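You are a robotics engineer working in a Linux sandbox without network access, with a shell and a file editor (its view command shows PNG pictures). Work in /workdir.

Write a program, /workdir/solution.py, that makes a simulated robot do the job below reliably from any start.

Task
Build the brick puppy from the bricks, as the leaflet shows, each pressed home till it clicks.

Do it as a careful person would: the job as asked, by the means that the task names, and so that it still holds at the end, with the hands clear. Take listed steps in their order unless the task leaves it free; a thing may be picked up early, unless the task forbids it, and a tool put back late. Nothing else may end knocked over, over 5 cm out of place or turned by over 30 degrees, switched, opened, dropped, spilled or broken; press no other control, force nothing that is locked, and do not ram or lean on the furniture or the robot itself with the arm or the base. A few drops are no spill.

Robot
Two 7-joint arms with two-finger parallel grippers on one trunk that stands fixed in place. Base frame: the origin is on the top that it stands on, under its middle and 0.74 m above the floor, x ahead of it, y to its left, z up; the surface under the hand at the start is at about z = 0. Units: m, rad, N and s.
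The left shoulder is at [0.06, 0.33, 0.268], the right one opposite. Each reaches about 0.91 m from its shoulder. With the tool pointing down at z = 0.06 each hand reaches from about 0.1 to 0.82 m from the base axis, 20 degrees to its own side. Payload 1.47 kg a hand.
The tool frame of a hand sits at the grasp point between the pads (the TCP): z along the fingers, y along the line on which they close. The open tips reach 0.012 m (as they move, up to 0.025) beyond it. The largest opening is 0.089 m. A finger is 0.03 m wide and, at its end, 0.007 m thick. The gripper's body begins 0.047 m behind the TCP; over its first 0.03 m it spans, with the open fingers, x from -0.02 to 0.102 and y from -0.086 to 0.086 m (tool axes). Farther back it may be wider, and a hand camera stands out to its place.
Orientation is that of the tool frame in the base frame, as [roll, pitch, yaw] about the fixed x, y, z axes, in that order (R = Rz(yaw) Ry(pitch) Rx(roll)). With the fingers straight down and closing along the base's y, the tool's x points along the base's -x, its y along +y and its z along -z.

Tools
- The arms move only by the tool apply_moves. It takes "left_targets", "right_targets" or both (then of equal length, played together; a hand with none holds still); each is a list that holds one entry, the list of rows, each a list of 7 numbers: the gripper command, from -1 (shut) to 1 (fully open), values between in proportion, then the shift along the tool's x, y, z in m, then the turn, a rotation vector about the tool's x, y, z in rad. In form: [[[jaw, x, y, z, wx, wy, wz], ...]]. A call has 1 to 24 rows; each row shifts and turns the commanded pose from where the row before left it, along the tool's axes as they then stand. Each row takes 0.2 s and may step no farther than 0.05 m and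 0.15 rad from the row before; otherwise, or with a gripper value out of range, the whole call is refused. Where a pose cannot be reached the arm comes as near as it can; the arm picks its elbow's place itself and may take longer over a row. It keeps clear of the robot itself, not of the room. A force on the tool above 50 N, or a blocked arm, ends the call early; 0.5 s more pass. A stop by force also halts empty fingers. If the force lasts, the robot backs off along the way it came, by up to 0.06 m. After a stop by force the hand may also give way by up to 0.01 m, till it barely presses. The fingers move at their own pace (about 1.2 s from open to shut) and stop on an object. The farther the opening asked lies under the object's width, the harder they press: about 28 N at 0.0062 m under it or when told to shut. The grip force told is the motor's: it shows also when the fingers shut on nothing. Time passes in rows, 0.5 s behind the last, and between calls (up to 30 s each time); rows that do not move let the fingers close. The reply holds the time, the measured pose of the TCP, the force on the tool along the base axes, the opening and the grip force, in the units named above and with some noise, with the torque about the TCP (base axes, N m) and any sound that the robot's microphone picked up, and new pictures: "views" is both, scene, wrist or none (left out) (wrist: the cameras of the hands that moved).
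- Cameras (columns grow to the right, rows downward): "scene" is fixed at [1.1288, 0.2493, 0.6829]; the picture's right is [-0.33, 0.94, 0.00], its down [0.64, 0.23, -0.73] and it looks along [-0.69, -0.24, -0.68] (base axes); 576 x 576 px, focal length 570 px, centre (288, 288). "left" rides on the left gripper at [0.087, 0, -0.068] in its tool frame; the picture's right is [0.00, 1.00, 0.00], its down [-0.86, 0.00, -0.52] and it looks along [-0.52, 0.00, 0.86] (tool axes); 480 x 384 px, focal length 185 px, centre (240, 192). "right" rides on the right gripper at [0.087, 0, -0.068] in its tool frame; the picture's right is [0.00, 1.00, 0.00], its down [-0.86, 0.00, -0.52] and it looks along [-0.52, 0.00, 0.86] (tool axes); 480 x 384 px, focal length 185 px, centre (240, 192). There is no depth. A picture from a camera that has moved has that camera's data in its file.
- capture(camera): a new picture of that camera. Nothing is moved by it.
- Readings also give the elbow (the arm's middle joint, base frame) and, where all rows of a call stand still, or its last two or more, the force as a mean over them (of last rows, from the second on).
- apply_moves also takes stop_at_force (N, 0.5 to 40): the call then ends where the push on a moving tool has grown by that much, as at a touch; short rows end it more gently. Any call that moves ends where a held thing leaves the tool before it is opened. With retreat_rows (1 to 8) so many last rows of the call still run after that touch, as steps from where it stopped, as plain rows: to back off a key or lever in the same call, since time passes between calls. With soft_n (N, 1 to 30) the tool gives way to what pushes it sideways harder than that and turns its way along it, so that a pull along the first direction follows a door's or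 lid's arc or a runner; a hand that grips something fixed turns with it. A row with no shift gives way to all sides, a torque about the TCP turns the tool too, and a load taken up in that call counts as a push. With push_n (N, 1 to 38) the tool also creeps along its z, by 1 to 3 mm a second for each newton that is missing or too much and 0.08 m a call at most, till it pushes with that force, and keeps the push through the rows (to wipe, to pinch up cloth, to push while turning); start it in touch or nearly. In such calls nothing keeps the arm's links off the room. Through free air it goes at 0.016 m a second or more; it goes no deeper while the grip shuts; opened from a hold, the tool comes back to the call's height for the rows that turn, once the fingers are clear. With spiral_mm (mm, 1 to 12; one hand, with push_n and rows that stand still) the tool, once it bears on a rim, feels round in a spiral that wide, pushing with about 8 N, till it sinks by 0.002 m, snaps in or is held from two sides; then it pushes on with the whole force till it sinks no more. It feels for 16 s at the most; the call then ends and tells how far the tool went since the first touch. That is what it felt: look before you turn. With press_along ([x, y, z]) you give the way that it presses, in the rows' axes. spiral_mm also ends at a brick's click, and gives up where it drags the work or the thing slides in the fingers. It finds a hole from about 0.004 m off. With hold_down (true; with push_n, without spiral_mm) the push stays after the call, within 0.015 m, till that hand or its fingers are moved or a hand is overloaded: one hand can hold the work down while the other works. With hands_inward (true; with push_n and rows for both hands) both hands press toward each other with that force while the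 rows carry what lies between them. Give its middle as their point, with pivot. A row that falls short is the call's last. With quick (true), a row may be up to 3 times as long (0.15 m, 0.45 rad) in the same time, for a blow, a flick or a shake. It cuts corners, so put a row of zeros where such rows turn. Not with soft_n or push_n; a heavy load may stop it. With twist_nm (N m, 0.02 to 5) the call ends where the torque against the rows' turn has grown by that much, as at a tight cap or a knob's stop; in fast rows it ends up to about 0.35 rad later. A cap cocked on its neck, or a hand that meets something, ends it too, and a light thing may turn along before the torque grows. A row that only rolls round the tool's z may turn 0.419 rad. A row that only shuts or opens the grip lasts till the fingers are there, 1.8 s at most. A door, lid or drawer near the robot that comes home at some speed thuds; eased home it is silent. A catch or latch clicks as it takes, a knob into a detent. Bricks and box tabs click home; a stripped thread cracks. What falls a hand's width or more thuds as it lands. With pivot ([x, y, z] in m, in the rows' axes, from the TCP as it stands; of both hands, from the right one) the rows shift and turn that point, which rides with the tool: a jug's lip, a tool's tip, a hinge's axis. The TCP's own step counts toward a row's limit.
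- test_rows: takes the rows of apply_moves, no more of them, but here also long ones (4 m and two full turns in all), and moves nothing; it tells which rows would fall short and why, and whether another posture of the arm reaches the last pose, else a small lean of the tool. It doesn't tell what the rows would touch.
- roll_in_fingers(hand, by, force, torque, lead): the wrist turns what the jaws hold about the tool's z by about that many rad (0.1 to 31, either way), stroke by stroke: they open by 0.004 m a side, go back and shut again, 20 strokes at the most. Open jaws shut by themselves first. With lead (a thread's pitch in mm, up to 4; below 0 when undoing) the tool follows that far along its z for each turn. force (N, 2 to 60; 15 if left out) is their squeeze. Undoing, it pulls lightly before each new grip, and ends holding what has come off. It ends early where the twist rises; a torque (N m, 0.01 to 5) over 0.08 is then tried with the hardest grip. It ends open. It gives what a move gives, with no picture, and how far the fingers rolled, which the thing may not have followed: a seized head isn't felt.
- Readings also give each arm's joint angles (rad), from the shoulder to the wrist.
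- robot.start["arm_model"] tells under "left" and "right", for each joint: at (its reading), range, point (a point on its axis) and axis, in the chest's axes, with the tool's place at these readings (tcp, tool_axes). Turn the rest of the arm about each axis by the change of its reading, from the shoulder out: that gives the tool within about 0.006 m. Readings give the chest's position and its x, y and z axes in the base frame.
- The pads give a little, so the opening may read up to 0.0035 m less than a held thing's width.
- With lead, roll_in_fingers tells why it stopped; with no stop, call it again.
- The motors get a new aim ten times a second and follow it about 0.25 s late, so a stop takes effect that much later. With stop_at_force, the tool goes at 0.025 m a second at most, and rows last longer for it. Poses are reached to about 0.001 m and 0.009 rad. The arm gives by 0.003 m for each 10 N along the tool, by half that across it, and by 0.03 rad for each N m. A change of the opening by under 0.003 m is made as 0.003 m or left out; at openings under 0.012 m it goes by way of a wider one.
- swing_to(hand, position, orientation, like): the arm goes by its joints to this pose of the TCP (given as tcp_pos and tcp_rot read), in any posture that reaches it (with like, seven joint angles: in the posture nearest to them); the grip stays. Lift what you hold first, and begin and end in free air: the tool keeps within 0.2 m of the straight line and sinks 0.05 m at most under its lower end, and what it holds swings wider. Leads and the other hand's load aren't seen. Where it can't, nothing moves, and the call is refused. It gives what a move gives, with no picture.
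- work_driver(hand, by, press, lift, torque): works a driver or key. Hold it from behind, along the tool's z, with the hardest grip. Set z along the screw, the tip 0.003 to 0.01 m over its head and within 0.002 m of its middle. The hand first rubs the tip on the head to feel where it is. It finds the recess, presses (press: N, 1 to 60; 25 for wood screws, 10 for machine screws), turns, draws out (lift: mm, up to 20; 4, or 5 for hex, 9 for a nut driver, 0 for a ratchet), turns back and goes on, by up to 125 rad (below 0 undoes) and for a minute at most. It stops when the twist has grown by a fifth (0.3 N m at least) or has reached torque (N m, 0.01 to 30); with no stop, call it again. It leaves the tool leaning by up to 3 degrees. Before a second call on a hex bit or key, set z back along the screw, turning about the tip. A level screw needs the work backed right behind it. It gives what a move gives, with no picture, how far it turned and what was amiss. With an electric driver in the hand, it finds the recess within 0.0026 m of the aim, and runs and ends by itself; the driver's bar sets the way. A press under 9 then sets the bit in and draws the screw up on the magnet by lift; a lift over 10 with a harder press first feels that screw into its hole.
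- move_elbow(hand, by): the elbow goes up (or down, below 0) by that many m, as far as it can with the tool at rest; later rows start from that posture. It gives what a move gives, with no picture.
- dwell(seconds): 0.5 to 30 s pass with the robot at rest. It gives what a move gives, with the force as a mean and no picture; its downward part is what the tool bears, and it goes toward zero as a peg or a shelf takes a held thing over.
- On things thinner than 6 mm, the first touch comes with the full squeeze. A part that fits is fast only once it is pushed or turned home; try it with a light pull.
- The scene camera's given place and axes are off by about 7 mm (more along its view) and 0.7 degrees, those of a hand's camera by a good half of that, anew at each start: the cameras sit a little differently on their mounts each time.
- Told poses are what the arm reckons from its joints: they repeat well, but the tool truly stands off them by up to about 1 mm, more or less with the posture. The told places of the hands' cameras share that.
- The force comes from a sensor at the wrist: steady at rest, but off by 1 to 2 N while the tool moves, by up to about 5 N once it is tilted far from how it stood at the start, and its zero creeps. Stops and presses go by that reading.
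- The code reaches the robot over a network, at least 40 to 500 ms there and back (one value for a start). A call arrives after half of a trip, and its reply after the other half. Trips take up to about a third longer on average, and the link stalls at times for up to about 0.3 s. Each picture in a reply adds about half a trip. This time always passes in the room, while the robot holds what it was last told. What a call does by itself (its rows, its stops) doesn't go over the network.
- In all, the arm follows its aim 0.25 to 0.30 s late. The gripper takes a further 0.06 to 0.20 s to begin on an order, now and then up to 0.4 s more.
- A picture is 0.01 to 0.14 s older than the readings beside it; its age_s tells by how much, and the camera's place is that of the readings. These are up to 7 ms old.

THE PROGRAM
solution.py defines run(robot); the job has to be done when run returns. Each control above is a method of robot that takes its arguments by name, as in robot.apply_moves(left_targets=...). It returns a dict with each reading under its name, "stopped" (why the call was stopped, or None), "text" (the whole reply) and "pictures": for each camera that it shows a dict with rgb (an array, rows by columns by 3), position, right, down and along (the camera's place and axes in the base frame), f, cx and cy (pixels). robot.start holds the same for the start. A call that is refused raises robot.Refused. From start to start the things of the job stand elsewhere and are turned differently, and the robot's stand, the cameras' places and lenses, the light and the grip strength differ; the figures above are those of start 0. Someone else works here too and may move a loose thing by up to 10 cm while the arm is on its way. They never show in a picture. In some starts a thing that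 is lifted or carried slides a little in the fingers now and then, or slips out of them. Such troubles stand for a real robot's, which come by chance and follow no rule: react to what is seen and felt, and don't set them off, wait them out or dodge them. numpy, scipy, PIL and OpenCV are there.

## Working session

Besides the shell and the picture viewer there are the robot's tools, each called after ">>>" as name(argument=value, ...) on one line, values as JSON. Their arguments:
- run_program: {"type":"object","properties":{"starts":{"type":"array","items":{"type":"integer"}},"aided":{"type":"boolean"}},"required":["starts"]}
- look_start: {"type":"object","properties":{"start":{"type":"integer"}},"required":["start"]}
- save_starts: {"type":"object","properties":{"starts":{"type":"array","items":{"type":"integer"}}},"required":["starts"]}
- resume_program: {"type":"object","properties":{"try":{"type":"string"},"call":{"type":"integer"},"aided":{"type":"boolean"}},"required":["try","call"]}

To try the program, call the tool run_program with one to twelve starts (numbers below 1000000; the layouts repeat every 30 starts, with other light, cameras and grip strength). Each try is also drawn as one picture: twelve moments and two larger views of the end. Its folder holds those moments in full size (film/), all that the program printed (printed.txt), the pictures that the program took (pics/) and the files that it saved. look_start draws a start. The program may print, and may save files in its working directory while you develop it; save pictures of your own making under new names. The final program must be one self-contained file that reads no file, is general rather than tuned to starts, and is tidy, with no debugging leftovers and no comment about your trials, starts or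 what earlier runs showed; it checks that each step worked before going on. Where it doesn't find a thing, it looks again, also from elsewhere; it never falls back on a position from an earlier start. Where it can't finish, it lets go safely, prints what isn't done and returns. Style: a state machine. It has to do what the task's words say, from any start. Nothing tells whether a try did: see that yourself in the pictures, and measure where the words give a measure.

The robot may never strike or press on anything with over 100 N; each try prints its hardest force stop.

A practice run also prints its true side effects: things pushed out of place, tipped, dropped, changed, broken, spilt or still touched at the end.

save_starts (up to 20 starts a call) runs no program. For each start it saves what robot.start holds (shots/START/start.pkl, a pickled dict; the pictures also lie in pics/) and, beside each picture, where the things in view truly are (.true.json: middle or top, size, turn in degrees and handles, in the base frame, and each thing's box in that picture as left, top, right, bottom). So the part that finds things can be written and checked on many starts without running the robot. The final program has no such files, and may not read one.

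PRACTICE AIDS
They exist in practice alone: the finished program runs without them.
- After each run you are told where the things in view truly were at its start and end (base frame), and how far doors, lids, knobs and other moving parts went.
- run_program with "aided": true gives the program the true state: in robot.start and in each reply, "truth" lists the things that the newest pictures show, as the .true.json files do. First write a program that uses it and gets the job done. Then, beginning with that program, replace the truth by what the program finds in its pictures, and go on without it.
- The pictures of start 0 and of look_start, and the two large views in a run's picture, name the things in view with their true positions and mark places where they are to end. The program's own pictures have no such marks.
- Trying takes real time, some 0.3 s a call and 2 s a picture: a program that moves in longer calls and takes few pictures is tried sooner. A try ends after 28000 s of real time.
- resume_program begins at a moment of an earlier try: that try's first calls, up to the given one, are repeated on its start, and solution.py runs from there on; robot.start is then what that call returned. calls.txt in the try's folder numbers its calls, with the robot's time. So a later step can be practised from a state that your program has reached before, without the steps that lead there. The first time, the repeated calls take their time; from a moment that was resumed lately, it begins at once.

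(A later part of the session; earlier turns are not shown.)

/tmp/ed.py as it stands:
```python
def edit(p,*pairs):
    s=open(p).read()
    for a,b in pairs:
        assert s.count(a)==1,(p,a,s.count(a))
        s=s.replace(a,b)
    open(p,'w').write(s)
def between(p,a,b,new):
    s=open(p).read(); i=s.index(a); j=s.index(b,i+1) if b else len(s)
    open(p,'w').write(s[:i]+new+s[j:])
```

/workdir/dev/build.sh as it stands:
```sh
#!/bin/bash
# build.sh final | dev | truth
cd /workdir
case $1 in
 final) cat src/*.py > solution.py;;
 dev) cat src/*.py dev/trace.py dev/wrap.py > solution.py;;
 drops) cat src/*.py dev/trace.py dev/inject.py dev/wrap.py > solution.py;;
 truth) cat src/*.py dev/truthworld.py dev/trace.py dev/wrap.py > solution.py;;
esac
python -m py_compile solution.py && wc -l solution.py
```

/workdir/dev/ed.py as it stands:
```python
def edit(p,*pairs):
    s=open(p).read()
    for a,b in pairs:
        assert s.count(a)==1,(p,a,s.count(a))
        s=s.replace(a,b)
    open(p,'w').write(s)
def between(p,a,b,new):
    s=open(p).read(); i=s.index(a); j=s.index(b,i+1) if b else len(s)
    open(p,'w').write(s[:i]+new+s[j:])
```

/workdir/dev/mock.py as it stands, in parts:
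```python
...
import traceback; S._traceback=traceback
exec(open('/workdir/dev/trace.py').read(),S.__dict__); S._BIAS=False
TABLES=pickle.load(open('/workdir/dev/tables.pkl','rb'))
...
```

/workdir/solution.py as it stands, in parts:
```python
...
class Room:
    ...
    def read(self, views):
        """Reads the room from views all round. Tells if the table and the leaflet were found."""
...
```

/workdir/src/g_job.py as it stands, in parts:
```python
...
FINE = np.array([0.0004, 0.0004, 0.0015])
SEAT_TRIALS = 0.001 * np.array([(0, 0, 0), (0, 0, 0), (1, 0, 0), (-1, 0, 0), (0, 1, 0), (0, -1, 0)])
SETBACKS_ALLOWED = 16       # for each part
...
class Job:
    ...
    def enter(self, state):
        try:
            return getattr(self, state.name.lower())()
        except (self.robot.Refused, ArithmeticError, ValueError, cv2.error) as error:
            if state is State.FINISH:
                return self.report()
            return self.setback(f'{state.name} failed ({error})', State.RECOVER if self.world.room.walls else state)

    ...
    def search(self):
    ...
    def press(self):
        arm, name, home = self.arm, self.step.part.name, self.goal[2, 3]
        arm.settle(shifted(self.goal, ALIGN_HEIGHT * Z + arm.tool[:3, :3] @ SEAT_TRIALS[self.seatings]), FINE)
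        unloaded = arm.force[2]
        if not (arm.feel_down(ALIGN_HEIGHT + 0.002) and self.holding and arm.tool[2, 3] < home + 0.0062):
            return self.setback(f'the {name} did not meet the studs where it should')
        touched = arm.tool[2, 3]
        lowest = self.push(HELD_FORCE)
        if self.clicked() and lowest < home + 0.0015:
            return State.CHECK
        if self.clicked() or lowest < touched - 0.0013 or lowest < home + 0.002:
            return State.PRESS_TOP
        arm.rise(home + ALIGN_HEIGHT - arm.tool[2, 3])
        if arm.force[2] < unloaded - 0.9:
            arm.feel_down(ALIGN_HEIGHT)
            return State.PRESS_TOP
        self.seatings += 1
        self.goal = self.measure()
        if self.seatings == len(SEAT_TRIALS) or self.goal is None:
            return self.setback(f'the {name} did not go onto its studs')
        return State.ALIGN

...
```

```bash
cd /workdir/runs; grep -c leant 026*/notes.txt; grep -c REFUSED 026*/notes.txt; grep -n "DRAG" -A14 026_start141/notes.txt | cut -c1-150 | head -40; for r in 146 151; do echo == $r; grep -h "^GOAL\|^BIAS" 026_start$r/notes.txt | cut -c1-100 | awk '{k=$2} k==3||k==13||k==10||k==0||k==1' ; done
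```

```text
026_start141/notes.txt:0
026_start146/notes.txt:0
026_start147/notes.txt:0
026_start148/notes.txt:0
026_start151/notes.txt:0
026_start157/notes.txt:0
026_start141/notes.txt:0
026_start146/notes.txt:0
026_start147/notes.txt:0
026_start148/notes.txt:0
026_start151/notes.txt:0
026_start157/notes.txt:0
37:STATE DRAG_PLATE 0 white 2x2 brick cpu 41 
38-STATE CALIBRATE 0 white 2x2 brick cpu 42 
39-  #19 swing right 61.5  [0.2907, 0.2408, 0.1003] F [0.0, -0.2, -0.1] w 0.0888 
40-  #20 apply right 62.3  [0.2908, 0.2407, 0.1004] F [0.2, -0.4, -0.2] w 0.0888 
41-  #21 swing left 64.3  [0.2683, 0.5457, 0.4478] F [0.1, 0.1, -0.1] w 0.0888 
42-  #22 swing right 66.9  [0.3305, 0.2805, 0.1011] F [0.1, -0.4, -0.4] w 0.0888 
43-  #23 apply right 67.7  [0.3304, 0.2806, 0.101] F [0.1, -0.3, -0.2] w 0.0888 
44-  #24 swing right 74.2  [0.2908, 0.3202, 0.1006] F [-0.1, -0.3, 0.4] w 0.0888 
45-  #25 apply right 75.0  [0.2907, 0.3202, 0.1006] F [0.0, -0.3, 0.2] w 0.0888 
46-  #26 swing right 77.9  [0.311, 0.2807, 0.1001] F [0.1, -0.2, -0.2] w 0.0888 
47-  #27 apply right 78.7  [0.3111, 0.2808, 0.1002] F [0.2, -0.4, -0.1] w 0.0888 
48-SAW calibrate (True, 4, None, array([ -0.5,   0.5, -12.3]))
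49-STATE CHOOSE 0 white 2x2 brick cpu 44 
50:STATE DRAG_PLATE 0 white 2x2 brick cpu 44 
51-  #28 apply right 82.6  [0.3111, 0.2807, 0.1001] F [0.0, -0.5, 0.1] w 0.0036 
52-  #29 swing right 83.6  [0.283, 0.2822, 0.0731] F [0.1, -0.2, 0.0] w 0.0036 
53-  #30 apply right 85.4 {'stop_at_force': 5} [0.2847, 0.2829, 0.0432] F [0.1, -0.2, 0.3] w 0.0036 
54-  #31 apply right 88.5 {'stop_at_force': 3} [0.2848, 0.2836, 0.0346] F [0.1, -0.1, 0.2] w 0.0 ["stopped in row 13 (right hand): the force on the to
55-  #32 apply right 89.3  [0.2847, 0.2834, 0.035] F [0.2, -0.1, 3.1] w 0.004 
56-  #33 apply right 92.0  [0.3162, 0.3149, 0.035] F [-0.8, -1.4, 4.6] w 0.0036 
57-STATE RECOVER 0 white 2x2 brick cpu 45 
58-  #34 apply right 93.5  [0.3166, 0.3146, 0.0987] F [0.6, -0.1, -0.4] w 0.0048 
59-STATE INSPECT 0 white 2x2 brick cpu 45 
60-  #35 swing right 97.8  [0.3564, 0.315, 0.0993] F [0.1, -0.2, 0.0] w 0.0048 
61-  #36 apply right 98.6  [0.3564, 0.3149, 0.0994] F [0.1, -0.3, 0.0] w 0.0048 
62-  #37 swing right 105.0  [0.3165, 0.2946, 0.1] F [0.2, 0.0, 0.0] w 0.0048 
63-  #38 apply right 105.8  [0.3165, 0.2947, 0.1] F [0.0, 0.1, -0.1] w 0.0048 
64-  #39 swing right 108.5  [0.2764, 0.3148, 0.0994] F [0.0, -0.1, 0.0] w 0.0048 
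== 146
GOAL 0 0 [ 0.4588 -0.0767  0.0387] yaw 1.7814
GOAL 0 1 [ 0.4578 -0.0771  0.0388] yaw 1.7838
BIAS 0 right [ 0.63 -0.18  0.06] [-3.  2.  3.]
GOAL 1 0 [ 0.4443 -0.0155  0.0396] yaw -1.3565
GOAL 1 1 [ 0.4444 -0.0153  0.0395] yaw -1.3562
BIAS 1 right [ 1.   -0.02 -0.63] [-1. -4.  5.]
GOAL 3 0 [ 0.456  -0.0704  0.0585] yaw 1.7878
GOAL 3 1 [ 0.4561 -0.0703  0.0586] yaw 1.7901
GOAL 3 2 [ 0.4561 -0.0702  0.0584] yaw 1.7909
GOAL 3 3 [ 0.4555 -0.0697  0.0586] yaw 1.7906
BIAS 3 right [ 1.04 -0.11 -0.65] [ 1. -2.  7.]
GOAL 10 0 [ 0.4417 -0.0178  0.1031] yaw -1.3380
BIAS 10 right [ 0.26 -0.29 -0.16] [ 1. -1.  1.]
GOAL 13 0 [ 0.4449 -0.0312  0.1364] yaw -1.3364
GOAL 13 1 [ 0.4451 -0.032   0.1363] yaw -1.3336
GOAL 13 2 [ 0.4454 -0.0325  0.1363] yaw -1.3338
GOAL 13 3 [ 0.4455 -0.0328  0.1362] yaw -1.3355
== 151
GOAL 0 0 [0.4749 0.002  0.0391] yaw 3.0133
BIAS 0 left [-0.08 -0.08  0.5 ] [-3.  1. -1.]
GOAL 1 0 [0.412  0.0102 0.0391] yaw -0.1283
BIAS 1 left [0.1  0.15 0.51] [2. 1. 3.]
GOAL 3 0 [0.4668 0.0029 0.0578] yaw 3.0181
BIAS 3 left [0.25 0.15 0.29] [ 4. -2. -8.]
GOAL 10 0 [0.4092 0.0096 0.1033] yaw -0.1189
GOAL 10 1 [0.4094 0.0097 0.1029] yaw -0.1188
GOAL 10 2 [0.4095 0.0095 0.1031] yaw -0.1183
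GOAL 10 3 [0.4095 0.0094 0.1034] yaw -0.1190
BIAS 10 left [ 0.43  0.47 -0.05] [ 7.  1. -2.]
GOAL 13 0 [0.4238 0.0077 0.1363] yaw -0.1361
```

View /workdir/runs/026_start146/film.png

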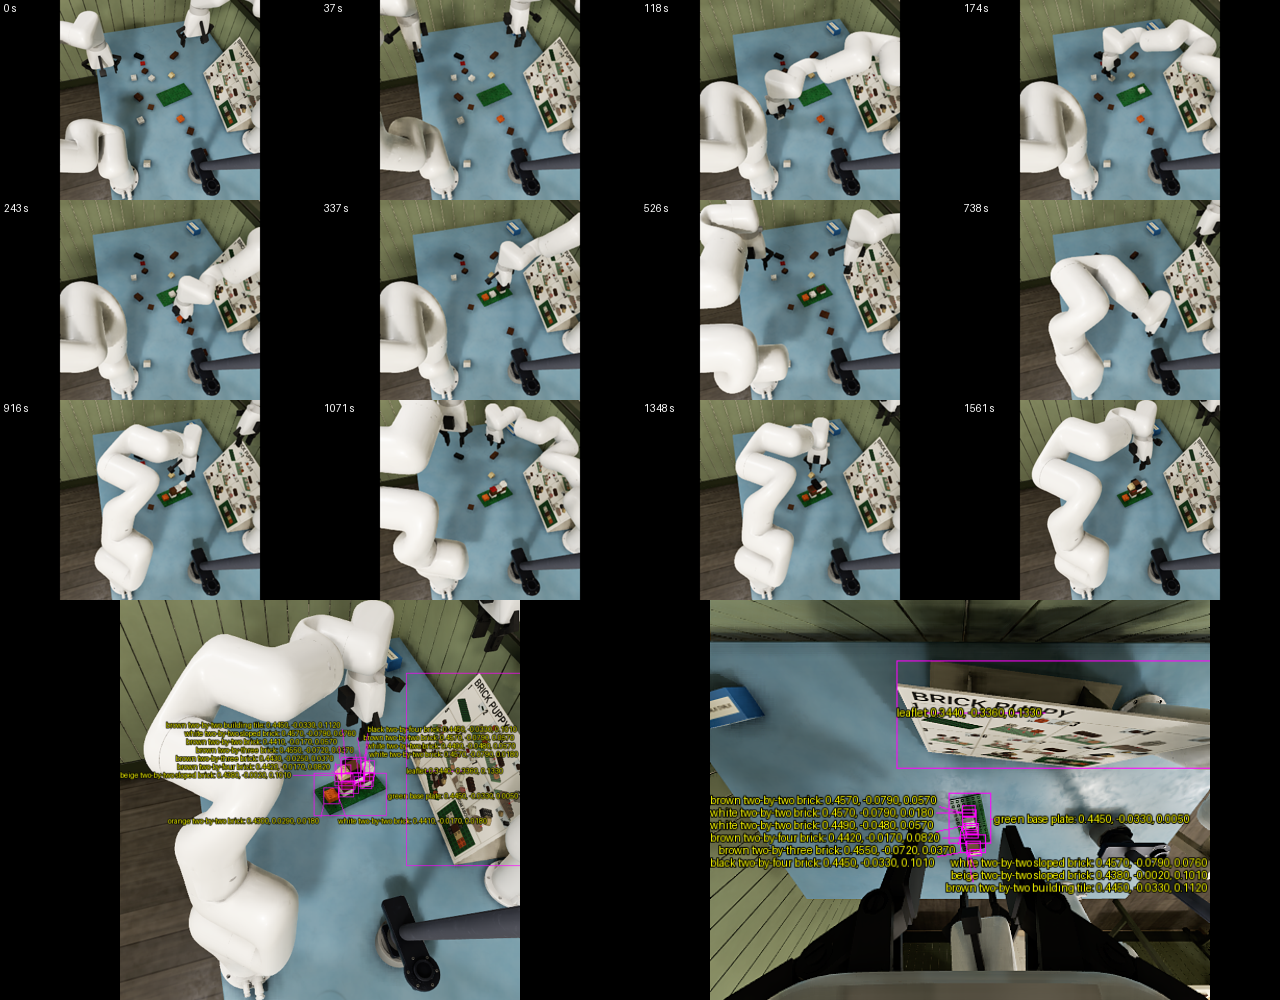

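```bash
cd /workdir/dev; python - <<'E'
import glob,re,numpy as np,collections
rows=collections.defaultdict(list); trials=collections.Counter(); seq=[]
for f in sorted(glob.glob('/workdir/runs/02[4-6]*/notes.txt')):
    last={}
    for l in open(f):
        if l.startswith('BIAS'):
            v=re.findall(r'-?\d+\.\d*',l.split('[')[1]); rows[f,l.split()[2]].append([float(x) for x in v[:2]])
        if l.startswith('GOAL'): last[int(l.split()[1])]=int(l.split()[2])
    trials.update(last.values()); s=[v for v in last.values() if v>=2]
    if s: seq.append((f.split('start')[1][:3],''.join(map(str,last.values()))))
M=np.array([np.mean(v,0) for v in rows.values() if len(v)>=4]); Sd=np.array([np.std(v,0) for v in rows.values() if len(v)>=4])
print('means: mean',M.mean(0),'sd',M.std(0),'max',abs(M).max(0),'within',Sd.mean(0)); print(trials); print(seq)
E
grep "find_plate (" ../runs/026_start141/notes.txt | awk '{print $3,$4,$5}' | cut -c9-22 | sed 's/\([0-9]\.[0-9][0-9]\)[0-9]*/\1/g' | uniq -c | head -20
```

```text
means: mean [ 0.20989863 -0.01345509] sd [0.13972076 0.10076187] max [0.536   0.33375] within [0.24226864 0.14896274]
Counter({0: 347, 1: 14, 3: 6, 2: 1})
[('106', '00000000131000'), ('108', '00100000000302'), ('115', '00000000000301'), ('146', '11030000000003'), ('151', '00000000003000')]
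      1  0.29, 0.28
      1  0.28, 0.27
      1  0.27, 0.28
      1  0.22, 0.28
      1  0.28, 0.28
      1  0.28, 0.27
      1  0.27, 0.27
      1  0.28, 0.28
      2  0.29, 0.37
      1 0.29, 0.37
      1  0.29, 0.37
      1 0.29 , 0.37
      1  0.29 ,
      2  0.29, 0.37
      1  0.29 ,
      2 0.29, 0.37
      1  0.29, 0.37
      2 0.29, 0.37
      1  0.29, 0.37
      3 0.29, 0.37
```

```bash
cd /workdir/dev; export OMP_NUM_THREADS=1; python - <<'E'
from ed import *
edit('/workdir/src/g_job.py',("SEAT_TRIALS = 0.001 * np.array([(0, 0, 0), (0, 0, 0), (1, 0, 0), (-1, 0, 0), (0, 1, 0), (0, -1, 0)])",
"# Offsets along the tool's axes, taken in turn while a part does not go onto its studs.\nSEAT_OFFSETS = 0.001 * np.array([(-.2, 0, 0), (-.4, 0, 0), (-1.1, 0, 0), (.8, 0, 0), (-.2, 1, 0), (-.2, -1, 0)])"),
("@ SEAT_TRIALS[","@ SEAT_OFFSETS["),("len(SEAT_TRIALS)","len(SEAT_OFFSETS)"),
("ArithmeticError, ValueError","ArithmeticError, LookupError, ValueError"))
edit('trace.py',("ArithmeticError, ValueError","ArithmeticError, LookupError, ValueError"))
E
cd ..; bash dev/build.sh final; python - <<'E'
import ast,re,collections
src=open('/workdir/solution.py').read(); t=ast.parse(src)
names=[]
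for n in ast.walk(t):
    if isinstance(n,(ast.FunctionDef,ast.ClassDef)): names.append(n.name)
    if isinstance(n,(ast.Import,ast.ImportFrom)): names+=[a.asname or a.name for a in n.names]
for n in t.body:
    if isinstance(n,ast.Assign): names+=[x.id for x in ast.walk(n.targets[0]) if isinstance(x,ast.Name)]
w=collections.Counter(re.findall(r'\w+',src))
print([n for n in names if w[n]<2 and not w[n.upper()]])
print([(i+1,len(l)) for i,l in enumerate(src.splitlines()) if len(l)>120])
print([l for l in src.splitlines() if re.search(r'open\(|print\(|trial|truth|debug|TODO|layout',l,re.I)])
E
sed -n '/^class Arm/,/def _play/p' solution.py; sed -n '/def _handy/,/def relay/p' solution.py; cd dev; timeout 300 python mock.py 3 27 | cut -c1-100
```

```text
2405 solution.py
[]
[]
["            print(f'Not done, as {self.trouble}. Still to put on: '", "            print(f'The puppy is built, but {self.clicks_due()} of its parts were not heard to click.')", "            print('The puppy is built.')"]
class Arm:
    """One arm: its latest readings and its moves."""

    def __init__(self, robot, hand):
        self.robot, self.hand = robot, hand
        self.chain = Chain(hand, robot.start['arm_model'][hand]['range'])
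        self.jaw, self.clicks = 1.0, 0
        self._read(robot.start)

    def _read(self, reply):
        def reading(name):
            return np.array(reply[f'{self.hand}_{name}'], float)
        self.tool = pose(reading('tcp_pos'), Rotation.from_euler('xyz', reading('tcp_rot')).as_matrix())
        self.joints, self.force, self.torque = map(reading, ('joint angles', 'ft_force', 'ft_torque'))
        self.opening = float(reading('grip_width'))
        self.stopped = reply['stopped']
        self.clicks += sum(line.count('click') - line.count('pop')
                           for line in reply['text'].splitlines() if 'heard' in line)

    def _play(self, steps, views='none', **options):
    def _handy(self, piece, step):
        """Whether a piece that lies so can be taken to its place, or else be turned nearer to standing."""
        tilt = tilt_of(piece.pose)
        if tilt < 0.3:
            return self.direct(Piece(piece.part, flat(*piece.pose[:2, 3], yaw_of(piece.pose))), step) is not None
        return any(left < tilt - 0.5 for _, _, left in self._leaning_picks(piece, 0.0, SKEWS[:1]))

    def stopover(self, plan, lean, step):
        """The best way to set the piece down with this lean, where it can be taken anew."""
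        arm, part = plan.pick.arm, plan.piece.part
        space = self._among_pieces(arm, plan.width, plan.piece, 0.0)
        resting = toppling(part, plan.grip)[0][abs(ALL_LEANS - lean).argmin()]
        resting = pose(-(part.hull @ resting[2]).min() * Z - resting @ part.middle * [1, 1, 0], resting)
        held = pose(rotation=tool_rotation(0, lean)) @ plan.grip
        low = min(apply(held, part.hull)[:, 2].min(), -tip_depth(plan.width, lean) - 0.001)
        release = pose(np.r_[-apply(held, part.middle)[:2], -low], tool_rotation(0, lean))
        for spot in self._free_spots(plan.piece):
            space.boxes = space.boxes + [other.part.box(other.pose) for other in self.world.pieces if
                                         other is not plan.piece and norm(other.pose[:3, 3] - spot) < 0.2]
            found = self._reaches(space, [flat(*spot[:2], heading) @ release for heading in HEADINGS], CARRY_HEIGHT)
            for reach in sorted(filter(None, found), key=lambda reach: reach.cost
                                + 0.3 * norm((reach.joints - plan.pick.joints) * JOINT_WEIGHTS)):
                if self._handy(Piece(part, reach.goal @ inverse(release) @ resting), step):
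                    return reach
        return None

    def relay(self, piece, step, squeeze=0.0):
presses 11111111111111
The puppy is built.
3 built 14 calls 379 swings 84 pics 96 cal ['left', 'right'] approaches 16 ['7 brown 2x2 brick-0.60'
drag [ 0.045 -0.    -0.   ]
presses 22222222222222
The puppy is built.
27 built 14 calls 442 swings 137 pics 100 cal ['right', 'left'] approaches 16 ['4 brown 2x3 brick-0.
```

```bash
cd /workdir/dev; python - <<'E'
from ed import *
edit('/workdir/src/f_plan.py',("        if tilt < 0.3:\n            return self.direct","        if tilt < 0.7:\n            return self.direct"))
E
cd ..; bash dev/build.sh final; cp solution.py /tmp/final_v1.py
```

```text
2405 solution.py
```

>>> run_program(starts=[2100,2103,2106,2109,2112,2115,2118,2121,2124,2126,2127,2113])

```text
start 2100: the program ran to its end; ended at 1333 s after 687 calls; force stops 0; side effects: none; picture: runs/027_start2100/film.png
truly, at the start (base frame, m): green base plate middle [0.547, -0.142, 0.005], turned 12.0 degrees; white two-by-two brick middle [0.624, 0.1, 0.012], turned -107.0 degrees; white two-by-two brick middle [0.384, 0.133, 0.012], turned -90.0 degrees; orange two-by-two brick middle [0.276, 0.035, 0.012], turned -96.0 degrees; brown two-by-three brick middle [0.531, 0.2, 0.012], turned 24.0 degrees; brown two-by-three brick middle [0.137, 0.077, 0.012], turned 50.0 degrees; white two-by-two brick middle [0.547, 0.088, 0.012], turned 40.0 degrees; brown two-by-two brick middle [0.312, 0.247, 0.012], turned 95.0 degrees; brown two-by-two brick middle [0.698, 0.022, 0.012], turned 3.0 degrees; white two-by-two sloped brick middle [0.398, -0.136, 0.012], turned -59.0 degrees; red two-by-two building plate middle [0.511, -0.037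, 0.005], turned 170.0 degrees; brown two-by-four brick middle [0.755, -0.155, 0.012], turned 75.0 degrees; black two-by-four brick middle [0.82, 0.02, 0.012], turned 83.0 degrees; beige two-by-two sloped brick middle [0.406, -0.028, 0.012], turned 93.0 degrees; brown two-by-two building tile middle [0.598, 0.217, 0.003], turned 151.0 degrees; leaflet middle [0.481, -0.36, 0.133], turned 179.0 degrees
truly, at the end (base frame, m): green base plate middle [0.546, -0.143, 0.005], turned 14.0 degrees; white two-by-two brick middle [0.561, -0.139, 0.018], turned -166.0 degrees; white two-by-two brick middle [0.499, -0.155, 0.018], turned 104.0 degrees; orange two-by-two brick middle [0.608, -0.128, 0.018], turned 14.0 degrees; brown two-by-three brick middle [0.507, -0.153, 0.037], turned -166.0 degrees; brown two-by-three brick middle [0.554, -0.141, 0.037], turned -166.0 degrees; white two-by-two brick middle [0.53, -0.147, 0.057], turned 14.0 degrees; brown two-by-two brick middle [0.499, -0.155, 0.057], turned 14.0 degrees; brown two-by-two brick middle [0.561, -0.139, 0.057], turned 104.0 degrees; white two-by-two sloped brick middle [0.499, -0.155, 0.076], turned 14.0 degrees; red two-by-two building plate middle [0.561, -0.139, 0.069], turned 14.0 degrees; brown two-by-four brick middle [0.561, -0.139, 0.082], turned 14.0 degrees; black two-by-four brick middle [0.546, -0.143, 0.101], turned -76.0 degrees; beige two-by-two sloped brick middle [0.577, -0.135, 0.101], turned 14.0 degrees; brown two-by-two building tile middle [0.546, -0.143, 0.112], turned 14.0 degrees; leaflet middle [0.481, -0.36, 0.133], turned 179.0 degrees
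The puppy is built.

start 2103: the program ran to its end; ended at 801 s after 482 calls; force stops 0; side effects: none; picture: runs/027_start2103/film.png
truly, at the start (base frame, m): green base plate middle [0.313, -0.034, 0.005], turned 96.0 degrees; white two-by-two brick middle [0.437, 0.111, 0.012], turned 157.0 degrees; white two-by-two brick middle [0.259, -0.31, 0.012], turned 134.0 degrees; orange two-by-two brick middle [0.423, -0.156, 0.012], turned -122.0 degrees; brown two-by-three brick middle [0.138, -0.011, 0.012], turned 166.0 degrees; brown two-by-three brick middle [0.157, -0.112, 0.012], turned 119.0 degrees; white two-by-two brick middle [0.414, -0.001, 0.012], turned -38.0 degrees; brown two-by-two brick middle [0.15, -0.432, 0.012], turned 78.0 degrees; brown two-by-two brick middle [0.308, 0.359, 0.012], turned 111.0 degrees; white two-by-two sloped brick middle [0.424, -0.222, 0.012], turned 139.0 degrees; red two-by-two building plate middle [0.528, 0.248, 0.005], turned 57.0 degrees; brown two-by-four brick middle [0.204, 0.288, 0.012], turned -169.0 degrees; black two-by-four brick middle [0.437, 0.221, 0.012], turned -105.0 degrees; beige two-by-two sloped brick middle [0.136, 0.155, 0.012], turned -99.0 degrees; brown two-by-two building tile middle [0.33, 0.139, 0.003], turned -142.0 degrees; leaflet middle [0.6, -0.069, 0.133], turned -84.0 degrees
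truly, at the end (base frame, m): green base plate middle [0.315, -0.034, 0.005], turned 94.0 degrees; white two-by-two brick middle [0.314, -0.018, 0.018], turned 4.0 degrees; white two-by-two brick middle [0.316, -0.05, 0.057], turned -86.0 degrees; orange two-by-two brick middle [0.31, 0.03, 0.018], turned -86.0 degrees; brown two-by-three brick middle [0.314, -0.026, 0.037], turned 94.0 degrees; brown two-by-three brick middle [0.318, -0.074, 0.037], turned -86.0 degrees; white two-by-two brick middle [0.319, -0.082, 0.018], turned -176.0 degrees; brown two-by-two brick middle [0.314, -0.018, 0.057], turned -86.0 degrees; brown two-by-two brick middle [0.319, -0.082, 0.057], turned -176.0 degrees; white two-by-two sloped brick middle [0.319, -0.082, 0.076], turned 94.0 degrees; brown two-by-four brick middle [0.314, -0.018, 0.082], turned -86.0 degrees; black two-by-four brick middle [0.315, -0.034, 0.101], turned 4.0 degrees; beige two-by-two sloped brick middle [0.313, -0.002, 0.101], turned 94.0 degrees; brown two-by-two building tile middle [0.315, -0.034, 0.112], turned -86.0 degrees; leaflet middle [0.6, -0.069, 0.133], turned -84.0 degrees
The puppy is built.

start 2106: the program ran to its end; ended at 778 s after 482 calls; force stops 0; side effects: none; picture: runs/027_start2106/film.png
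truly, at the start (base frame, m): green base plate middle [0.312, -0.113, 0.005], turned 135.0 degrees; white two-by-two brick middle [0.227, 0.007, 0.012], turned -49.0 degrees; white two-by-two brick middle [0.395, -0.045, 0.012], turned 35.0 degrees; orange two-by-two brick middle [0.352, -0.26, 0.012], turned -126.0 degrees; brown two-by-three brick middle [0.312, 0.044, 0.012], turned -13.0 degrees; brown two-by-three brick middle [0.522, -0.109, 0.012], turned -20.0 degrees; white two-by-two brick middle [0.095, 0.21, 0.012], turned 106.0 degrees; brown two-by-two brick middle [0.514, -0.451, 0.012], turned 15.0 degrees; brown two-by-two brick middle [0.148, 0.096, 0.012], turned 18.0 degrees; white two-by-two sloped brick middle [0.402, -0.361, 0.012], turned -17.0 degrees; red two-by-two building plate middle [0.212, -0.178, 0.005], turned -99.0 degrees; brown two-by-four brick middle [-0.063, 0.156, 0.012], turned 26.0 degrees; black two-by-four brick middle [0.148, -0.051, 0.012], turned -92.0 degrees; beige two-by-two sloped brick middle [0.001, 0.094, 0.012], turned -36.0 degrees; brown two-by-two building tile middle [0.173, 0.029, 0.003], turned -165.0 degrees; leaflet middle [0.532, 0.16, 0.133], turned -52.0 degrees
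truly, at the end (base frame, m): green base plate middle [0.311, -0.107, 0.005], turned 136.0 degrees; white two-by-two brick middle [0.3, -0.096, 0.018], turned -44.0 degrees; white two-by-two brick middle [0.346, -0.14, 0.018], turned -44.0 degrees; orange two-by-two brick middle [0.265, -0.063, 0.018], turned -134.0 degrees; brown two-by-three brick middle [0.34, -0.135, 0.037], turned 136.0 degrees; brown two-by-three brick middle [0.305, -0.101, 0.037], turned 136.0 degrees; white two-by-two brick middle [0.323, -0.118, 0.057], turned -134.0 degrees; brown two-by-two brick middle [0.3, -0.096, 0.057], turned -134.0 degrees; brown two-by-two brick middle [0.346, -0.14, 0.057], turned -44.0 degrees; white two-by-two sloped brick middle [0.346, -0.14, 0.076], turned 136.0 degrees; brown two-by-four brick middle [0.3, -0.096, 0.082], turned 136.0 degrees; black two-by-four brick middle [0.311, -0.107, 0.101], turned -134.0 degrees; beige two-by-two sloped brick middle [0.288, -0.085, 0.101], turned 136.0 degrees; brown two-by-two building tile middle [0.311, -0.107, 0.112], turned -134.0 degrees; leaflet middle [0.532, 0.16, 0.133], turned -52.0 degrees
The puppy is built.

start 2109: the program ran to its end; ended at 774 s after 474 calls; force stops 0; side effects: none; picture: runs/027_start2109/film.png
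truly, at the start (base frame, m): green base plate middle [0.562, -0.2, 0.005], turned 51.0 degrees; white two-by-two brick middle [0.199, -0.072, 0.012], turned -111.0 degrees; white two-by-two brick middle [0.338, -0.064, 0.012], turned -101.0 degrees; orange two-by-two brick middle [0.527, -0.381, 0.012], turned 45.0 degrees; brown two-by-three brick middle [0.232, -0.201, 0.012], turned -13.0 degrees; brown two-by-three brick middle [0.43, -0.304, 0.012], turned -36.0 degrees; white two-by-two brick middle [0.42, 0.056, 0.012], turned 163.0 degrees; brown two-by-two brick middle [0.412, -0.202, 0.012], turned 143.0 degrees; brown two-by-two brick middle [0.072, -0.111, 0.012], turned 78.0 degrees; white two-by-two sloped brick middle [0.284, -0.14, 0.012], turned -113.0 degrees; red two-by-two building plate middle [0.177, 0.077, 0.005], turned -123.0 degrees; brown two-by-four brick middle [0.277, 0.034, 0.012], turned -50.0 degrees; black two-by-four brick middle [0.046, 0.077, 0.012], turned 159.0 degrees; beige two-by-two sloped brick middle [0.499, -0.082, 0.012], turned 35.0 degrees; brown two-by-two building tile middle [0.434, -0.141, 0.003], turned -39.0 degrees; leaflet middle [0.628, 0.055, 0.133], turned -45.0 degrees
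truly, at the end (base frame, m): green base plate middle [0.561, -0.202, 0.005], turned 51.0 degrees; white two-by-two brick middle [0.55, -0.215, 0.057], turned -39.0 degrees; white two-by-two brick middle [0.53, -0.24, 0.018], turned 141.0 degrees; orange two-by-two brick middle [0.601, -0.153, 0.018], turned 51.0 degrees; brown two-by-three brick middle [0.565, -0.196, 0.037], turned 51.0 degrees; brown two-by-three brick middle [0.535, -0.234, 0.037], turned 51.0 degrees; white two-by-two brick middle [0.571, -0.19, 0.018], turned -129.0 degrees; brown two-by-two brick middle [0.53, -0.24, 0.057], turned 141.0 degrees; brown two-by-two brick middle [0.57, -0.19, 0.057], turned 141.0 degrees; white two-by-two sloped brick middle [0.53, -0.24, 0.076], turned 51.0 degrees; red two-by-two building plate middle [0.57, -0.19, 0.069], turned -39.0 degrees; brown two-by-four brick middle [0.57, -0.19, 0.082], turned -129.0 degrees; black two-by-four brick middle [0.56, -0.203, 0.101], turned 141.0 degrees; beige two-by-two sloped brick middle [0.58, -0.178, 0.102], turned 51.0 degrees; brown two-by-two building tile middle [0.56, -0.203, 0.112], turned -38.0 degrees; leaflet middle [0.628, 0.055, 0.133], turned -45.0 degrees
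The puppy is built.

start 2112: the program ran to its end; ended at 1245 s after 589 calls; force stops 0; side effects: none; picture: runs/027_start2112/film.png
truly, at the start (base frame, m): green base plate middle [0.328, -0.075, 0.005], turned 93.0 degrees; white two-by-two brick middle [0.376, 0.229, 0.012], turned 127.0 degrees; white two-by-two brick middle [0.211, -0.514, 0.012], turned -100.0 degrees; orange two-by-two brick middle [0.16, -0.21, 0.012], turned -117.0 degrees; brown two-by-three brick middle [0.19, -0.108, 0.012], turned 133.0 degrees; brown two-by-three brick middle [0.423, -0.351, 0.012], turned 148.0 degrees; white two-by-two brick middle [0.425, 0.056, 0.012], turned 2.0 degrees; brown two-by-two brick middle [0.433, -0.235, 0.012], turned 90.0 degrees; brown two-by-two brick middle [0.295, 0.083, 0.012], turned 98.0 degrees; white two-by-two sloped brick middle [0.363, -0.561, 0.012], turned -15.0 degrees; red two-by-two building plate middle [0.311, -0.319, 0.005], turned 85.0 degrees; brown two-by-four brick middle [0.452, 0.152, 0.012], turned -16.0 degrees; beige two-by-two sloped brick middle [0.15, -0.042, 0.012], turned -63.0 degrees; brown two-by-two building tile middle [0.205, 0.145, 0.003], turned 115.0 degrees; leaflet middle [0.624, -0.215, 0.133], turned -87.0 degrees
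truly, at the end (base frame, m): green base plate middle [0.325, -0.078, 0.005], turned 94.0 degrees; white two-by-two brick middle [0.324, -0.062, 0.018], turned -86.0 degrees; white two-by-two brick middle [0.326, -0.094, 0.057], turned -176.0 degrees; orange two-by-two brick middle [0.321, -0.014, 0.018], turned 3.0 degrees; brown two-by-three brick middle [0.324, -0.07, 0.037], turned -86.0 degrees; brown two-by-three brick middle [0.327, -0.118, 0.037], turned -86.0 degrees; white two-by-two brick middle [0.328, -0.126, 0.018], turned -86.0 degrees; brown two-by-two brick middle [0.328, -0.126, 0.057], turned 94.0 degrees; brown two-by-two brick middle [0.324, -0.062, 0.057], turned -86.0 degrees; white two-by-two sloped brick middle [0.328, -0.126, 0.076], turned 94.0 degrees; brown two-by-four brick middle [0.324, -0.062, 0.082], turned -86.0 degrees; black two-by-four brick middle [0.325, -0.078, 0.101], turned -176.0 degrees; beige two-by-two sloped brick middle [0.323, -0.046, 0.101], turned 93.0 degrees; brown two-by-two building tile middle [0.325, -0.078, 0.112], turned 94.0 degrees; leaflet middle [0.624, -0.215, 0.133], turned -87.0 degrees; sidewalk chalk box middle [0.665, 0.4, 0.023], turned -78.0 degrees
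The puppy is built.

start 2115: the program ran to its end; ended at 1227 s after 641 calls; force stops 0; side effects: none; picture: runs/027_start2115/film.png
truly, at the start (base frame, m): green base plate middle [0.38, -0.245, 0.005], turned 91.0 degrees; white two-by-two brick middle [0.243, -0.309, 0.012], turned -136.0 degrees; white two-by-two brick middle [0.506, -0.355, 0.012], turned 22.0 degrees; orange two-by-two brick middle [0.557, -0.536, 0.012], turned 104.0 degrees; brown two-by-three brick middle [0.467, -0.602, 0.012], turned -124.0 degrees; brown two-by-three brick middle [0.314, -0.457, 0.012], turned -87.0 degrees; white two-by-two brick middle [0.175, -0.221, 0.012], turned 156.0 degrees; brown two-by-two brick middle [0.415, -0.462, 0.012], turned 70.0 degrees; brown two-by-two brick middle [0.176, -0.138, 0.012], turned 95.0 degrees; white two-by-two sloped brick middle [0.268, -0.369, 0.012], turned -134.0 degrees; red two-by-two building plate middle [0.278, 0.006, 0.005], turned -128.0 degrees; brown two-by-four brick middle [-0.063, -0.172, 0.012], turned 0.0 degrees; black two-by-four brick middle [0.261, -0.098, 0.012], turned 155.0 degrees; beige two-by-two sloped brick middle [0.055, -0.184, 0.012], turned 125.0 degrees; brown two-by-two building tile middle [0.095, -0.034, 0.003], turned -38.0 degrees; leaflet middle [0.594, -0.135, 0.133], turned -47.0 degrees
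truly, at the end (base frame, m): green base plate middle [0.383, -0.24, 0.005], turned 94.0 degrees; white two-by-two brick middle [0.386, -0.288, 0.018], turned -86.0 degrees; orange two-by-two brick middle [0.379, -0.176, 0.018], turned -176.0 degrees; brown two-by-three brick middle [0.386, -0.28, 0.037], turned 94.0 degrees; white two-by-two brick middle [0.384, -0.256, 0.057], turned 94.0 degrees; brown two-by-two brick middle [0.386, -0.288, 0.057], turned 94.0 degrees; white two-by-two sloped brick middle [0.386, -0.288, 0.076], turned 94.0 degrees; brown two-by-four brick middle [0.382, -0.224, 0.082], turned -86.0 degrees; black two-by-four brick middle [0.383, -0.24, 0.101], turned -176.0 degrees; beige two-by-two sloped brick middle [0.381, -0.208, 0.102], turned 94.0 degrees; brown two-by-two building tile middle [0.383, -0.24, 0.112], turned 4.0 degrees; leaflet middle [0.594, -0.135, 0.133], turned -47.0 degrees
The puppy is built.

start 2118: the program ran to its end; ended at 1379 s after 696 calls; force stops 0; side effects: none; picture: runs/027_start2118/film.png
truly, at the start (base frame, m): green base plate middle [0.301, 0.077, 0.005], turned 44.0 degrees; white two-by-two brick middle [0.409, 0.409, 0.012], turned 99.0 degrees; white two-by-two brick middle [0.372, 0.197, 0.012], turned 87.0 degrees; orange two-by-two brick middle [0.238, 0.176, 0.012], turned 40.0 degrees; brown two-by-three brick middle [0.175, -0.031, 0.012], turned -171.0 degrees; brown two-by-three brick middle [0.221, -0.121, 0.012], turned 81.0 degrees; white two-by-two brick middle [0.15, 0.093, 0.012], turned 140.0 degrees; brown two-by-two brick middle [0.451, 0.137, 0.012], turned -45.0 degrees; red two-by-two building plate middle [0.142, 0.183, 0.005],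 turned -120.0 degrees; brown two-by-four brick middle [0.36, 0.29, 0.012], turned -173.0 degrees; black two-by-four brick middle [0.638, 0.333, 0.012], turned -155.0 degrees; beige two-by-two sloped brick middle [0.514, 0.322, 0.012], turned -56.0 degrees; brown two-by-two building tile middle [0.415, 0.516, 0.003], turned -172.0 degrees; leaflet middle [0.458, -0.153, 0.133], turned -120.0 degrees
truly, at the end (base frame, m): green base plate middle [0.305, 0.075, 0.005], turned 44.0 degrees; white two-by-two brick middle [0.293, 0.064, 0.057], turned -136.0 degrees; white two-by-two brick middle [0.316, 0.086, 0.018], turned -136.0 degrees; orange two-by-two brick middle [0.351, 0.119, 0.018], turned 44.0 degrees; brown two-by-three brick middle [0.276, 0.048, 0.037], turned 44.0 degrees; brown two-by-three brick middle [0.31, 0.081, 0.037], turned 44.0 degrees; white two-by-two brick middle [0.27, 0.042, 0.018], turned 134.0 degrees; brown two-by-two brick middle [0.316, 0.086, 0.057], turned -136.0 degrees; brown two-by-two brick middle [0.27, 0.042, 0.057], turned -46.0 degrees; white two-by-two sloped brick middle [0.27, 0.042, 0.076], turned 44.0 degrees; red two-by-two building plate middle [0.316, 0.086, 0.069], turned 44.0 degrees; brown two-by-four brick middle [0.316, 0.086, 0.082], turned 44.0 degrees; black two-by-four brick middle [0.304, 0.075, 0.101], turned -46.0 degrees; beige two-by-two sloped brick middle [0.327, 0.097, 0.101], turned 44.0 degrees; brown two-by-two building tile middle [0.304, 0.075, 0.112], turned 134.0 degrees; leaflet middle [0.458, -0.153, 0.133], turned -120.0 degrees
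The puppy is built.

start 2121: the program ran to its end; ended at 1106 s after 616 calls; force stops 0; side effects: none; picture: runs/027_start2121/film.png
truly, at the start (base frame, m): green base plate middle [0.284, 0.283, 0.005], turned 138.0 degrees; white two-by-two brick middle [0.503, 0.578, 0.012], turned 75.0 degrees; white two-by-two brick middle [0.349, 0.046, 0.012], turned -50.0 degrees; orange two-by-two brick middle [0.062, -0.1, 0.012], turned -67.0 degrees; brown two-by-three brick middle [0.35, 0.446, 0.012], turned -109.0 degrees; brown two-by-three brick middle [0.154, 0.098, 0.012], turned -177.0 degrees; white two-by-two brick middle [0.387, 0.165, 0.012], turned 117.0 degrees; brown two-by-two brick middle [-0.007, 0.136, 0.012], turned 52.0 degrees; brown two-by-two brick middle [0.422, 0.226, 0.012], turned 42.0 degrees; white two-by-two sloped brick middle [0.233, -0.063, 0.012], turned -74.0 degrees; red two-by-two building plate middle [0.406, 0.337, 0.005], turned -13.0 degrees; brown two-by-four brick middle [0.609, 0.374, 0.012], turned -140.0 degrees; black two-by-four brick middle [0.731, 0.447, 0.012], turned 164.0 degrees; beige two-by-two sloped brick middle [0.506, 0.427, 0.012], turned 122.0 degrees; brown two-by-two building tile middle [0.552, 0.193, 0.003], turned 39.0 degrees; leaflet middle [0.62, -0.036, 0.133], turned -133.0 degrees
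truly, at the end (base frame, m): green base plate middle [0.329, 0.346, 0.005], turned 137.0 degrees; white two-by-two brick middle [0.341, 0.335, 0.057], turned 47.0 degrees; white two-by-two brick middle [0.317, 0.357, 0.018], turned 137.0 degrees; orange two-by-two brick middle [0.282, 0.389, 0.018], turned -43.0 degrees; brown two-by-three brick middle [0.359, 0.318, 0.037], turned -43.0 degrees; brown two-by-three brick middle [0.323, 0.351, 0.037], turned 137.0 degrees; white two-by-two brick middle [0.364, 0.313, 0.018], turned -133.0 degrees; brown two-by-two brick middle [0.318, 0.357, 0.057], turned 47.0 degrees; brown two-by-two brick middle [0.364, 0.313, 0.057], turned 47.0 degrees; white two-by-two sloped brick middle [0.364, 0.313, 0.076], turned 137.0 degrees; red two-by-two building plate middle [0.318, 0.357, 0.069], turned -43.0 degrees; brown two-by-four brick middle [0.318, 0.357, 0.082], turned 137.0 degrees; black two-by-four brick middle [0.33, 0.346, 0.101], turned 47.0 degrees; beige two-by-two sloped brick middle [0.306, 0.367, 0.101], turned 137.0 degrees; brown two-by-two building tile middle [0.33, 0.346, 0.112], turned 47.0 degrees; leaflet middle [0.62, -0.036, 0.133], turned -133.0 degrees
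The puppy is built.

start 2124: the program ran to its end; ended at 1012 s after 558 calls; force stops 0; side effects: none; picture: runs/027_start2124/film.png
truly, at the start (base frame, m): green base plate middle [0.291, 0.107, 0.005], turned 50.0 degrees; white two-by-two brick middle [0.398, 0.315, 0.012], turned 25.0 degrees; white two-by-two brick middle [0.05, -0.091, 0.012], turned 2.0 degrees; brown two-by-three brick middle [0.137, 0.044, 0.012], turned -155.0 degrees; brown two-by-three brick middle [0.147, 0.161, 0.012], turned 127.0 degrees; white two-by-two brick middle [0.258, 0.246, 0.012], turned 180.0 degrees; brown two-by-two brick middle [0.169, -0.175, 0.012], turned 135.0 degrees; brown two-by-two brick middle [0.458, 0.102, 0.012], turned 170.0 degrees; white two-by-two sloped brick middle [0.288, -0.06, 0.012], turned -143.0 degrees; red two-by-two building plate middle [0.677, 0.247, 0.005], turned 123.0 degrees; brown two-by-four brick middle [0.516, 0.36, 0.012], turned 122.0 degrees; black two-by-four brick middle [0.539, 0.5, 0.012], turned -6.0 degrees; beige two-by-two sloped brick middle [0.415, 0.039, 0.012], turned -58.0 degrees; brown two-by-two building tile middle [0.309, 0.309, 0.003], turned -4.0 degrees; leaflet middle [0.571, -0.083, 0.133], turned -142.0 degrees
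truly, at the end (base frame, m): green base plate middle [0.294, 0.106, 0.005], turned 49.0 degrees; white two-by-two brick middle [0.304, 0.118, 0.018], turned -131.0 degrees; white two-by-two brick middle [0.283, 0.094, 0.057], turned 139.0 degrees; orange two-by-two brick middle [0.335, 0.154, 0.018], turned -131.0 degrees; brown two-by-three brick middle [0.267, 0.076, 0.037], turned -131.0 degrees; brown two-by-three brick middle [0.299, 0.112, 0.037], turned 49.0 degrees; white two-by-two brick middle [0.262, 0.07, 0.018], turned -131.0 degrees; brown two-by-two brick middle [0.304, 0.118, 0.057], turned -131.0 degrees; brown two-by-two brick middle [0.262, 0.07, 0.057], turned 139.0 degrees; white two-by-two sloped brick middle [0.262, 0.07, 0.076], turned 49.0 degrees; brown two-by-four brick middle [0.304, 0.118, 0.082], turned 49.0 degrees; black two-by-four brick middle [0.294, 0.106, 0.101], turned -41.0 degrees; beige two-by-two sloped brick middle [0.314, 0.13, 0.102], turned 49.0 degrees; brown two-by-two building tile middle [0.294, 0.106, 0.112], turned -41.0 degrees; leaflet middle [0.571, -0.083, 0.133], turned -142.0 degrees
The puppy is built.

start 2126: the program ran to its end; ended at 1347 s after 785 calls; force stops 0; side effects: none; picture: runs/027_start2126/film.png
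truly, at the start (base frame, m): green base plate middle [0.449, -0.03, 0.005], turned 102.0 degrees; white two-by-two brick middle [0.6, 0.069, 0.012], turned -55.0 degrees; white two-by-two brick middle [0.326, 0.199, 0.012], turned 103.0 degrees; orange two-by-two brick middle [0.279, -0.009, 0.012], turned 110.0 degrees; brown two-by-three brick middle [0.478, 0.178, 0.012], turned -149.0 degrees; brown two-by-three brick middle [0.075, -0.047, 0.012], turned 87.0 degrees; white two-by-two brick middle [0.633, 0.176, 0.012], turned 176.0 degrees; brown two-by-two brick middle [0.198, -0.035, 0.012], turned -127.0 degrees; brown two-by-two brick middle [0.671, 0.096, 0.012], turned -47.0 degrees; white two-by-two sloped brick middle [0.098, 0.217, 0.012], turned -15.0 degrees; red two-by-two building plate middle [0.749, 0.094, 0.005], turned -95.0 degrees; brown two-by-four brick middle [0.764, -0.132, 0.012], turned 128.0 degrees; black two-by-four brick middle [0.816, 0.105, 0.012], turned 45.0 degrees; beige two-by-two sloped brick middle [0.593, -0.058, 0.012], turned 114.0 degrees; brown two-by-two building tile middle [0.398, 0.125, 0.003], turned -29.0 degrees; leaflet middle [0.344, -0.336, 0.133], turned 174.0 degrees
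truly, at the end (base frame, m): green base plate middle [0.445, -0.03, 0.005], turned 104.0 degrees; white two-by-two brick middle [0.456, -0.077, 0.018], turned -166.0 degrees; white two-by-two brick middle [0.449, -0.045, 0.057], turned -76.0 degrees; orange two-by-two brick middle [0.429, 0.032, 0.018], turned 104.0 degrees; brown two-by-three brick middle [0.454, -0.069, 0.037], turned -76.0 degrees; brown two-by-three brick middle [0.443, -0.022, 0.037], turned 104.0 degrees; white two-by-two brick middle [0.441, -0.014, 0.018], turned 14.0 degrees; brown two-by-two brick middle [0.441, -0.014, 0.057], turned 104.0 degrees; brown two-by-two brick middle [0.456, -0.076, 0.057], turned -76.0 degrees; white two-by-two sloped brick middle [0.456, -0.076, 0.076], turned 104.0 degrees; red two-by-two building plate middle [0.441, -0.015, 0.069], turned 104.0 degrees; brown two-by-four brick middle [0.441, -0.015, 0.082], turned -76.0 degrees; black two-by-four brick middle [0.444, -0.03, 0.101], turned 14.0 degrees; beige two-by-two sloped brick middle [0.437, 0.001, 0.101], turned 104.0 degrees; brown two-by-two building tile middle [0.444, -0.03, 0.112], turned -76.0 degrees; leaflet middle [0.344, -0.336, 0.133], turned 174.0 degrees
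The puppy is built.

start 2127: the program ran to its end; ended at 1792 s after 862 calls; force stops 4, the hardest at 50 N; side effects: brick puppy on the floor; picture: runs/027_start2127/film.png
truly, at the start (base frame, m): green base plate middle [0.258, 0.25, 0.005], turned -47.0 degrees; white two-by-two brick middle [0.483, 0.466, 0.012], turned -147.0 degrees; white two-by-two brick middle [0.355, 0.069, 0.012], turned 165.0 degrees; orange two-by-two brick middle [0.286, 0.05, 0.012], turned -18.0 degrees; brown two-by-three brick middle [0.227, -0.055, 0.012], turned 142.0 degrees; brown two-by-three brick middle [0.116, 0.193, 0.012], turned -73.0 degrees; white two-by-two brick middle [0.379, 0.333, 0.012], turned -133.0 degrees; brown two-by-two brick middle [0.065, 0.095, 0.012], turned -116.0 degrees; brown two-by-two brick middle [0.507, 0.073, 0.012], turned 120.0 degrees; white two-by-two sloped brick middle [-0.001, -0.208, 0.012], turned -122.0 degrees; red two-by-two building plate middle [0.413, 0.411, 0.005], turned -151.0 degrees; brown two-by-four brick middle [0.676, 0.316, 0.012], turned 162.0 degrees; black two-by-four brick middle [0.488, 0.363, 0.012], turned -41.0 degrees; beige two-by-two sloped brick middle [0.665, 0.132, 0.012], turned -123.0 degrees; brown two-by-two building tile middle [0.464, 0.178, 0.003], turned -6.0 degrees; leaflet middle [0.555, -0.141, 0.133], turned -143.0 degrees
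truly, at the end (base frame, m): green base plate middle [0.32, 0.254, 0.005], turned -47.0 degrees; white two-by-two brick middle [0.331, 0.242, 0.057], turned 43.0 degrees; white two-by-two brick middle [0.353, 0.219, 0.018], turned 133.0 degrees; orange two-by-two brick middle [0.276, 0.3, 0.018], turned 133.0 degrees; brown two-by-three brick middle [0.348, 0.225, 0.037], turned -47.0 degrees; brown two-by-three brick middle [0.315, 0.26, 0.037], turned -47.0 degrees; white two-by-two brick middle [0.309, 0.265, 0.018], turned 133.0 degrees; brown two-by-two brick middle [0.309, 0.265, 0.057], turned 133.0 degrees; brown two-by-two brick middle [0.353, 0.219, 0.057], turned 133.0 degrees; red two-by-two building plate middle [0.413, 0.411, 0.005], turned -151.0 degrees; brown two-by-four brick middle [0.676, 0.316, 0.012], turned 162.0 degrees; black two-by-four brick middle [0.488, 0.363, 0.012], turned -41.0 degrees; beige two-by-two sloped brick middle [0.665, 0.132, 0.012], turned -123.0 degrees; brown two-by-two building tile middle [0.464, 0.178, 0.003], turned -6.0 degrees
Not done, as the white slope was not found in reach. Still to put on: white slope (step 6), red 2x2 plate (step 6), brown 2x4 brick (step 7), black 2x4 brick (step 8), beige slope (step 8), brown tile (step 9).

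start 2113: the program ran to its end; ended at 1256 s after 653 calls; force stops 0; side effects: none; picture: runs/027_start2113/film.png
truly, at the start (base frame, m): green base plate middle [0.544, -0.13, 0.005], turned -131.0 degrees; white two-by-two brick middle [0.864, -0.005, 0.012], turned 153.0 degrees; white two-by-two brick middle [0.14, 0.128, 0.012], turned 75.0 degrees; orange two-by-two brick middle [0.452, 0.121, 0.012], turned 53.0 degrees; brown two-by-three brick middle [0.401, 0.043, 0.012], turned 169.0 degrees; brown two-by-three brick middle [0.282, -0.142, 0.012], turned 88.0 degrees; white two-by-two brick middle [0.746, 0.175, 0.012], turned -111.0 degrees; brown two-by-two brick middle [0.375, -0.056, 0.012], turned 141.0 degrees; brown two-by-two brick middle [0.582, 0.093, 0.012], turned -1.0 degrees; white two-by-two sloped brick middle [0.216, -0.046, 0.012], turned 93.0 degrees; red two-by-two building plate middle [0.758, -0.153, 0.005], turned 151.0 degrees; brown two-by-four brick middle [0.708, -0.041, 0.012], turned 5.0 degrees; black two-by-four brick middle [0.835, 0.119, 0.012], turned 73.0 degrees; beige two-by-two sloped brick middle [0.703, 0.068, 0.012], turned -67.0 degrees; brown two-by-two building tile middle [0.795, -0.077, 0.003], turned 54.0 degrees; leaflet middle [0.456, -0.349, 0.133], turned 179.0 degrees
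truly, at the end (base frame, m): green base plate middle [0.542, -0.125, 0.005], turned -129.0 degrees; white two-by-two brick middle [0.532, -0.137, 0.057], turned 141.0 degrees; white two-by-two brick middle [0.512, -0.162, 0.018], turned 141.0 degrees; orange two-by-two brick middle [0.582, -0.075, 0.018], turned -39.0 degrees; brown two-by-three brick middle [0.517, -0.156, 0.037], turned -129.0 degrees; brown two-by-three brick middle [0.547, -0.119, 0.037], turned -129.0 degrees; white two-by-two brick middle [0.552, -0.112, 0.018], turned 141.0 degrees; brown two-by-two brick middle [0.552, -0.112, 0.057], turned -129.0 degrees; brown two-by-two brick middle [0.512, -0.162, 0.057], turned -39.0 degrees; white two-by-two sloped brick middle [0.512, -0.162, 0.076], turned 52.0 degrees; brown two-by-four brick middle [0.552, -0.112, 0.082], turned -129.0 degrees; black two-by-four brick middle [0.542, -0.125, 0.101], turned -39.0 degrees; beige two-by-two sloped brick middle [0.562, -0.1, 0.102], turned 51.0 degrees; brown two-by-two building tile middle [0.542, -0.125, 0.112], turned 142.0 degrees; leaflet middle [0.456, -0.349, 0.133], turned 179.0 degrees
The puppy is built.
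```

```bash
cd /workdir/runs/027_start2127; ls; ls pics | wc -l; head -5 calls.txt | cut -c1-300; grep -n -i "stop\|thud\|refus" calls.txt | cut -c1-260 | grep -v "stop_at_force" | head -30
```

```text
calls.txt
film
film.png
pics
printed.txt
solution.py
416
1 1.2 s move_elbow
2 2.1 s apply_moves
3 3.1 s move_elbow
4 4.2 s apply_moves
5 5.1 s apply_moves
```

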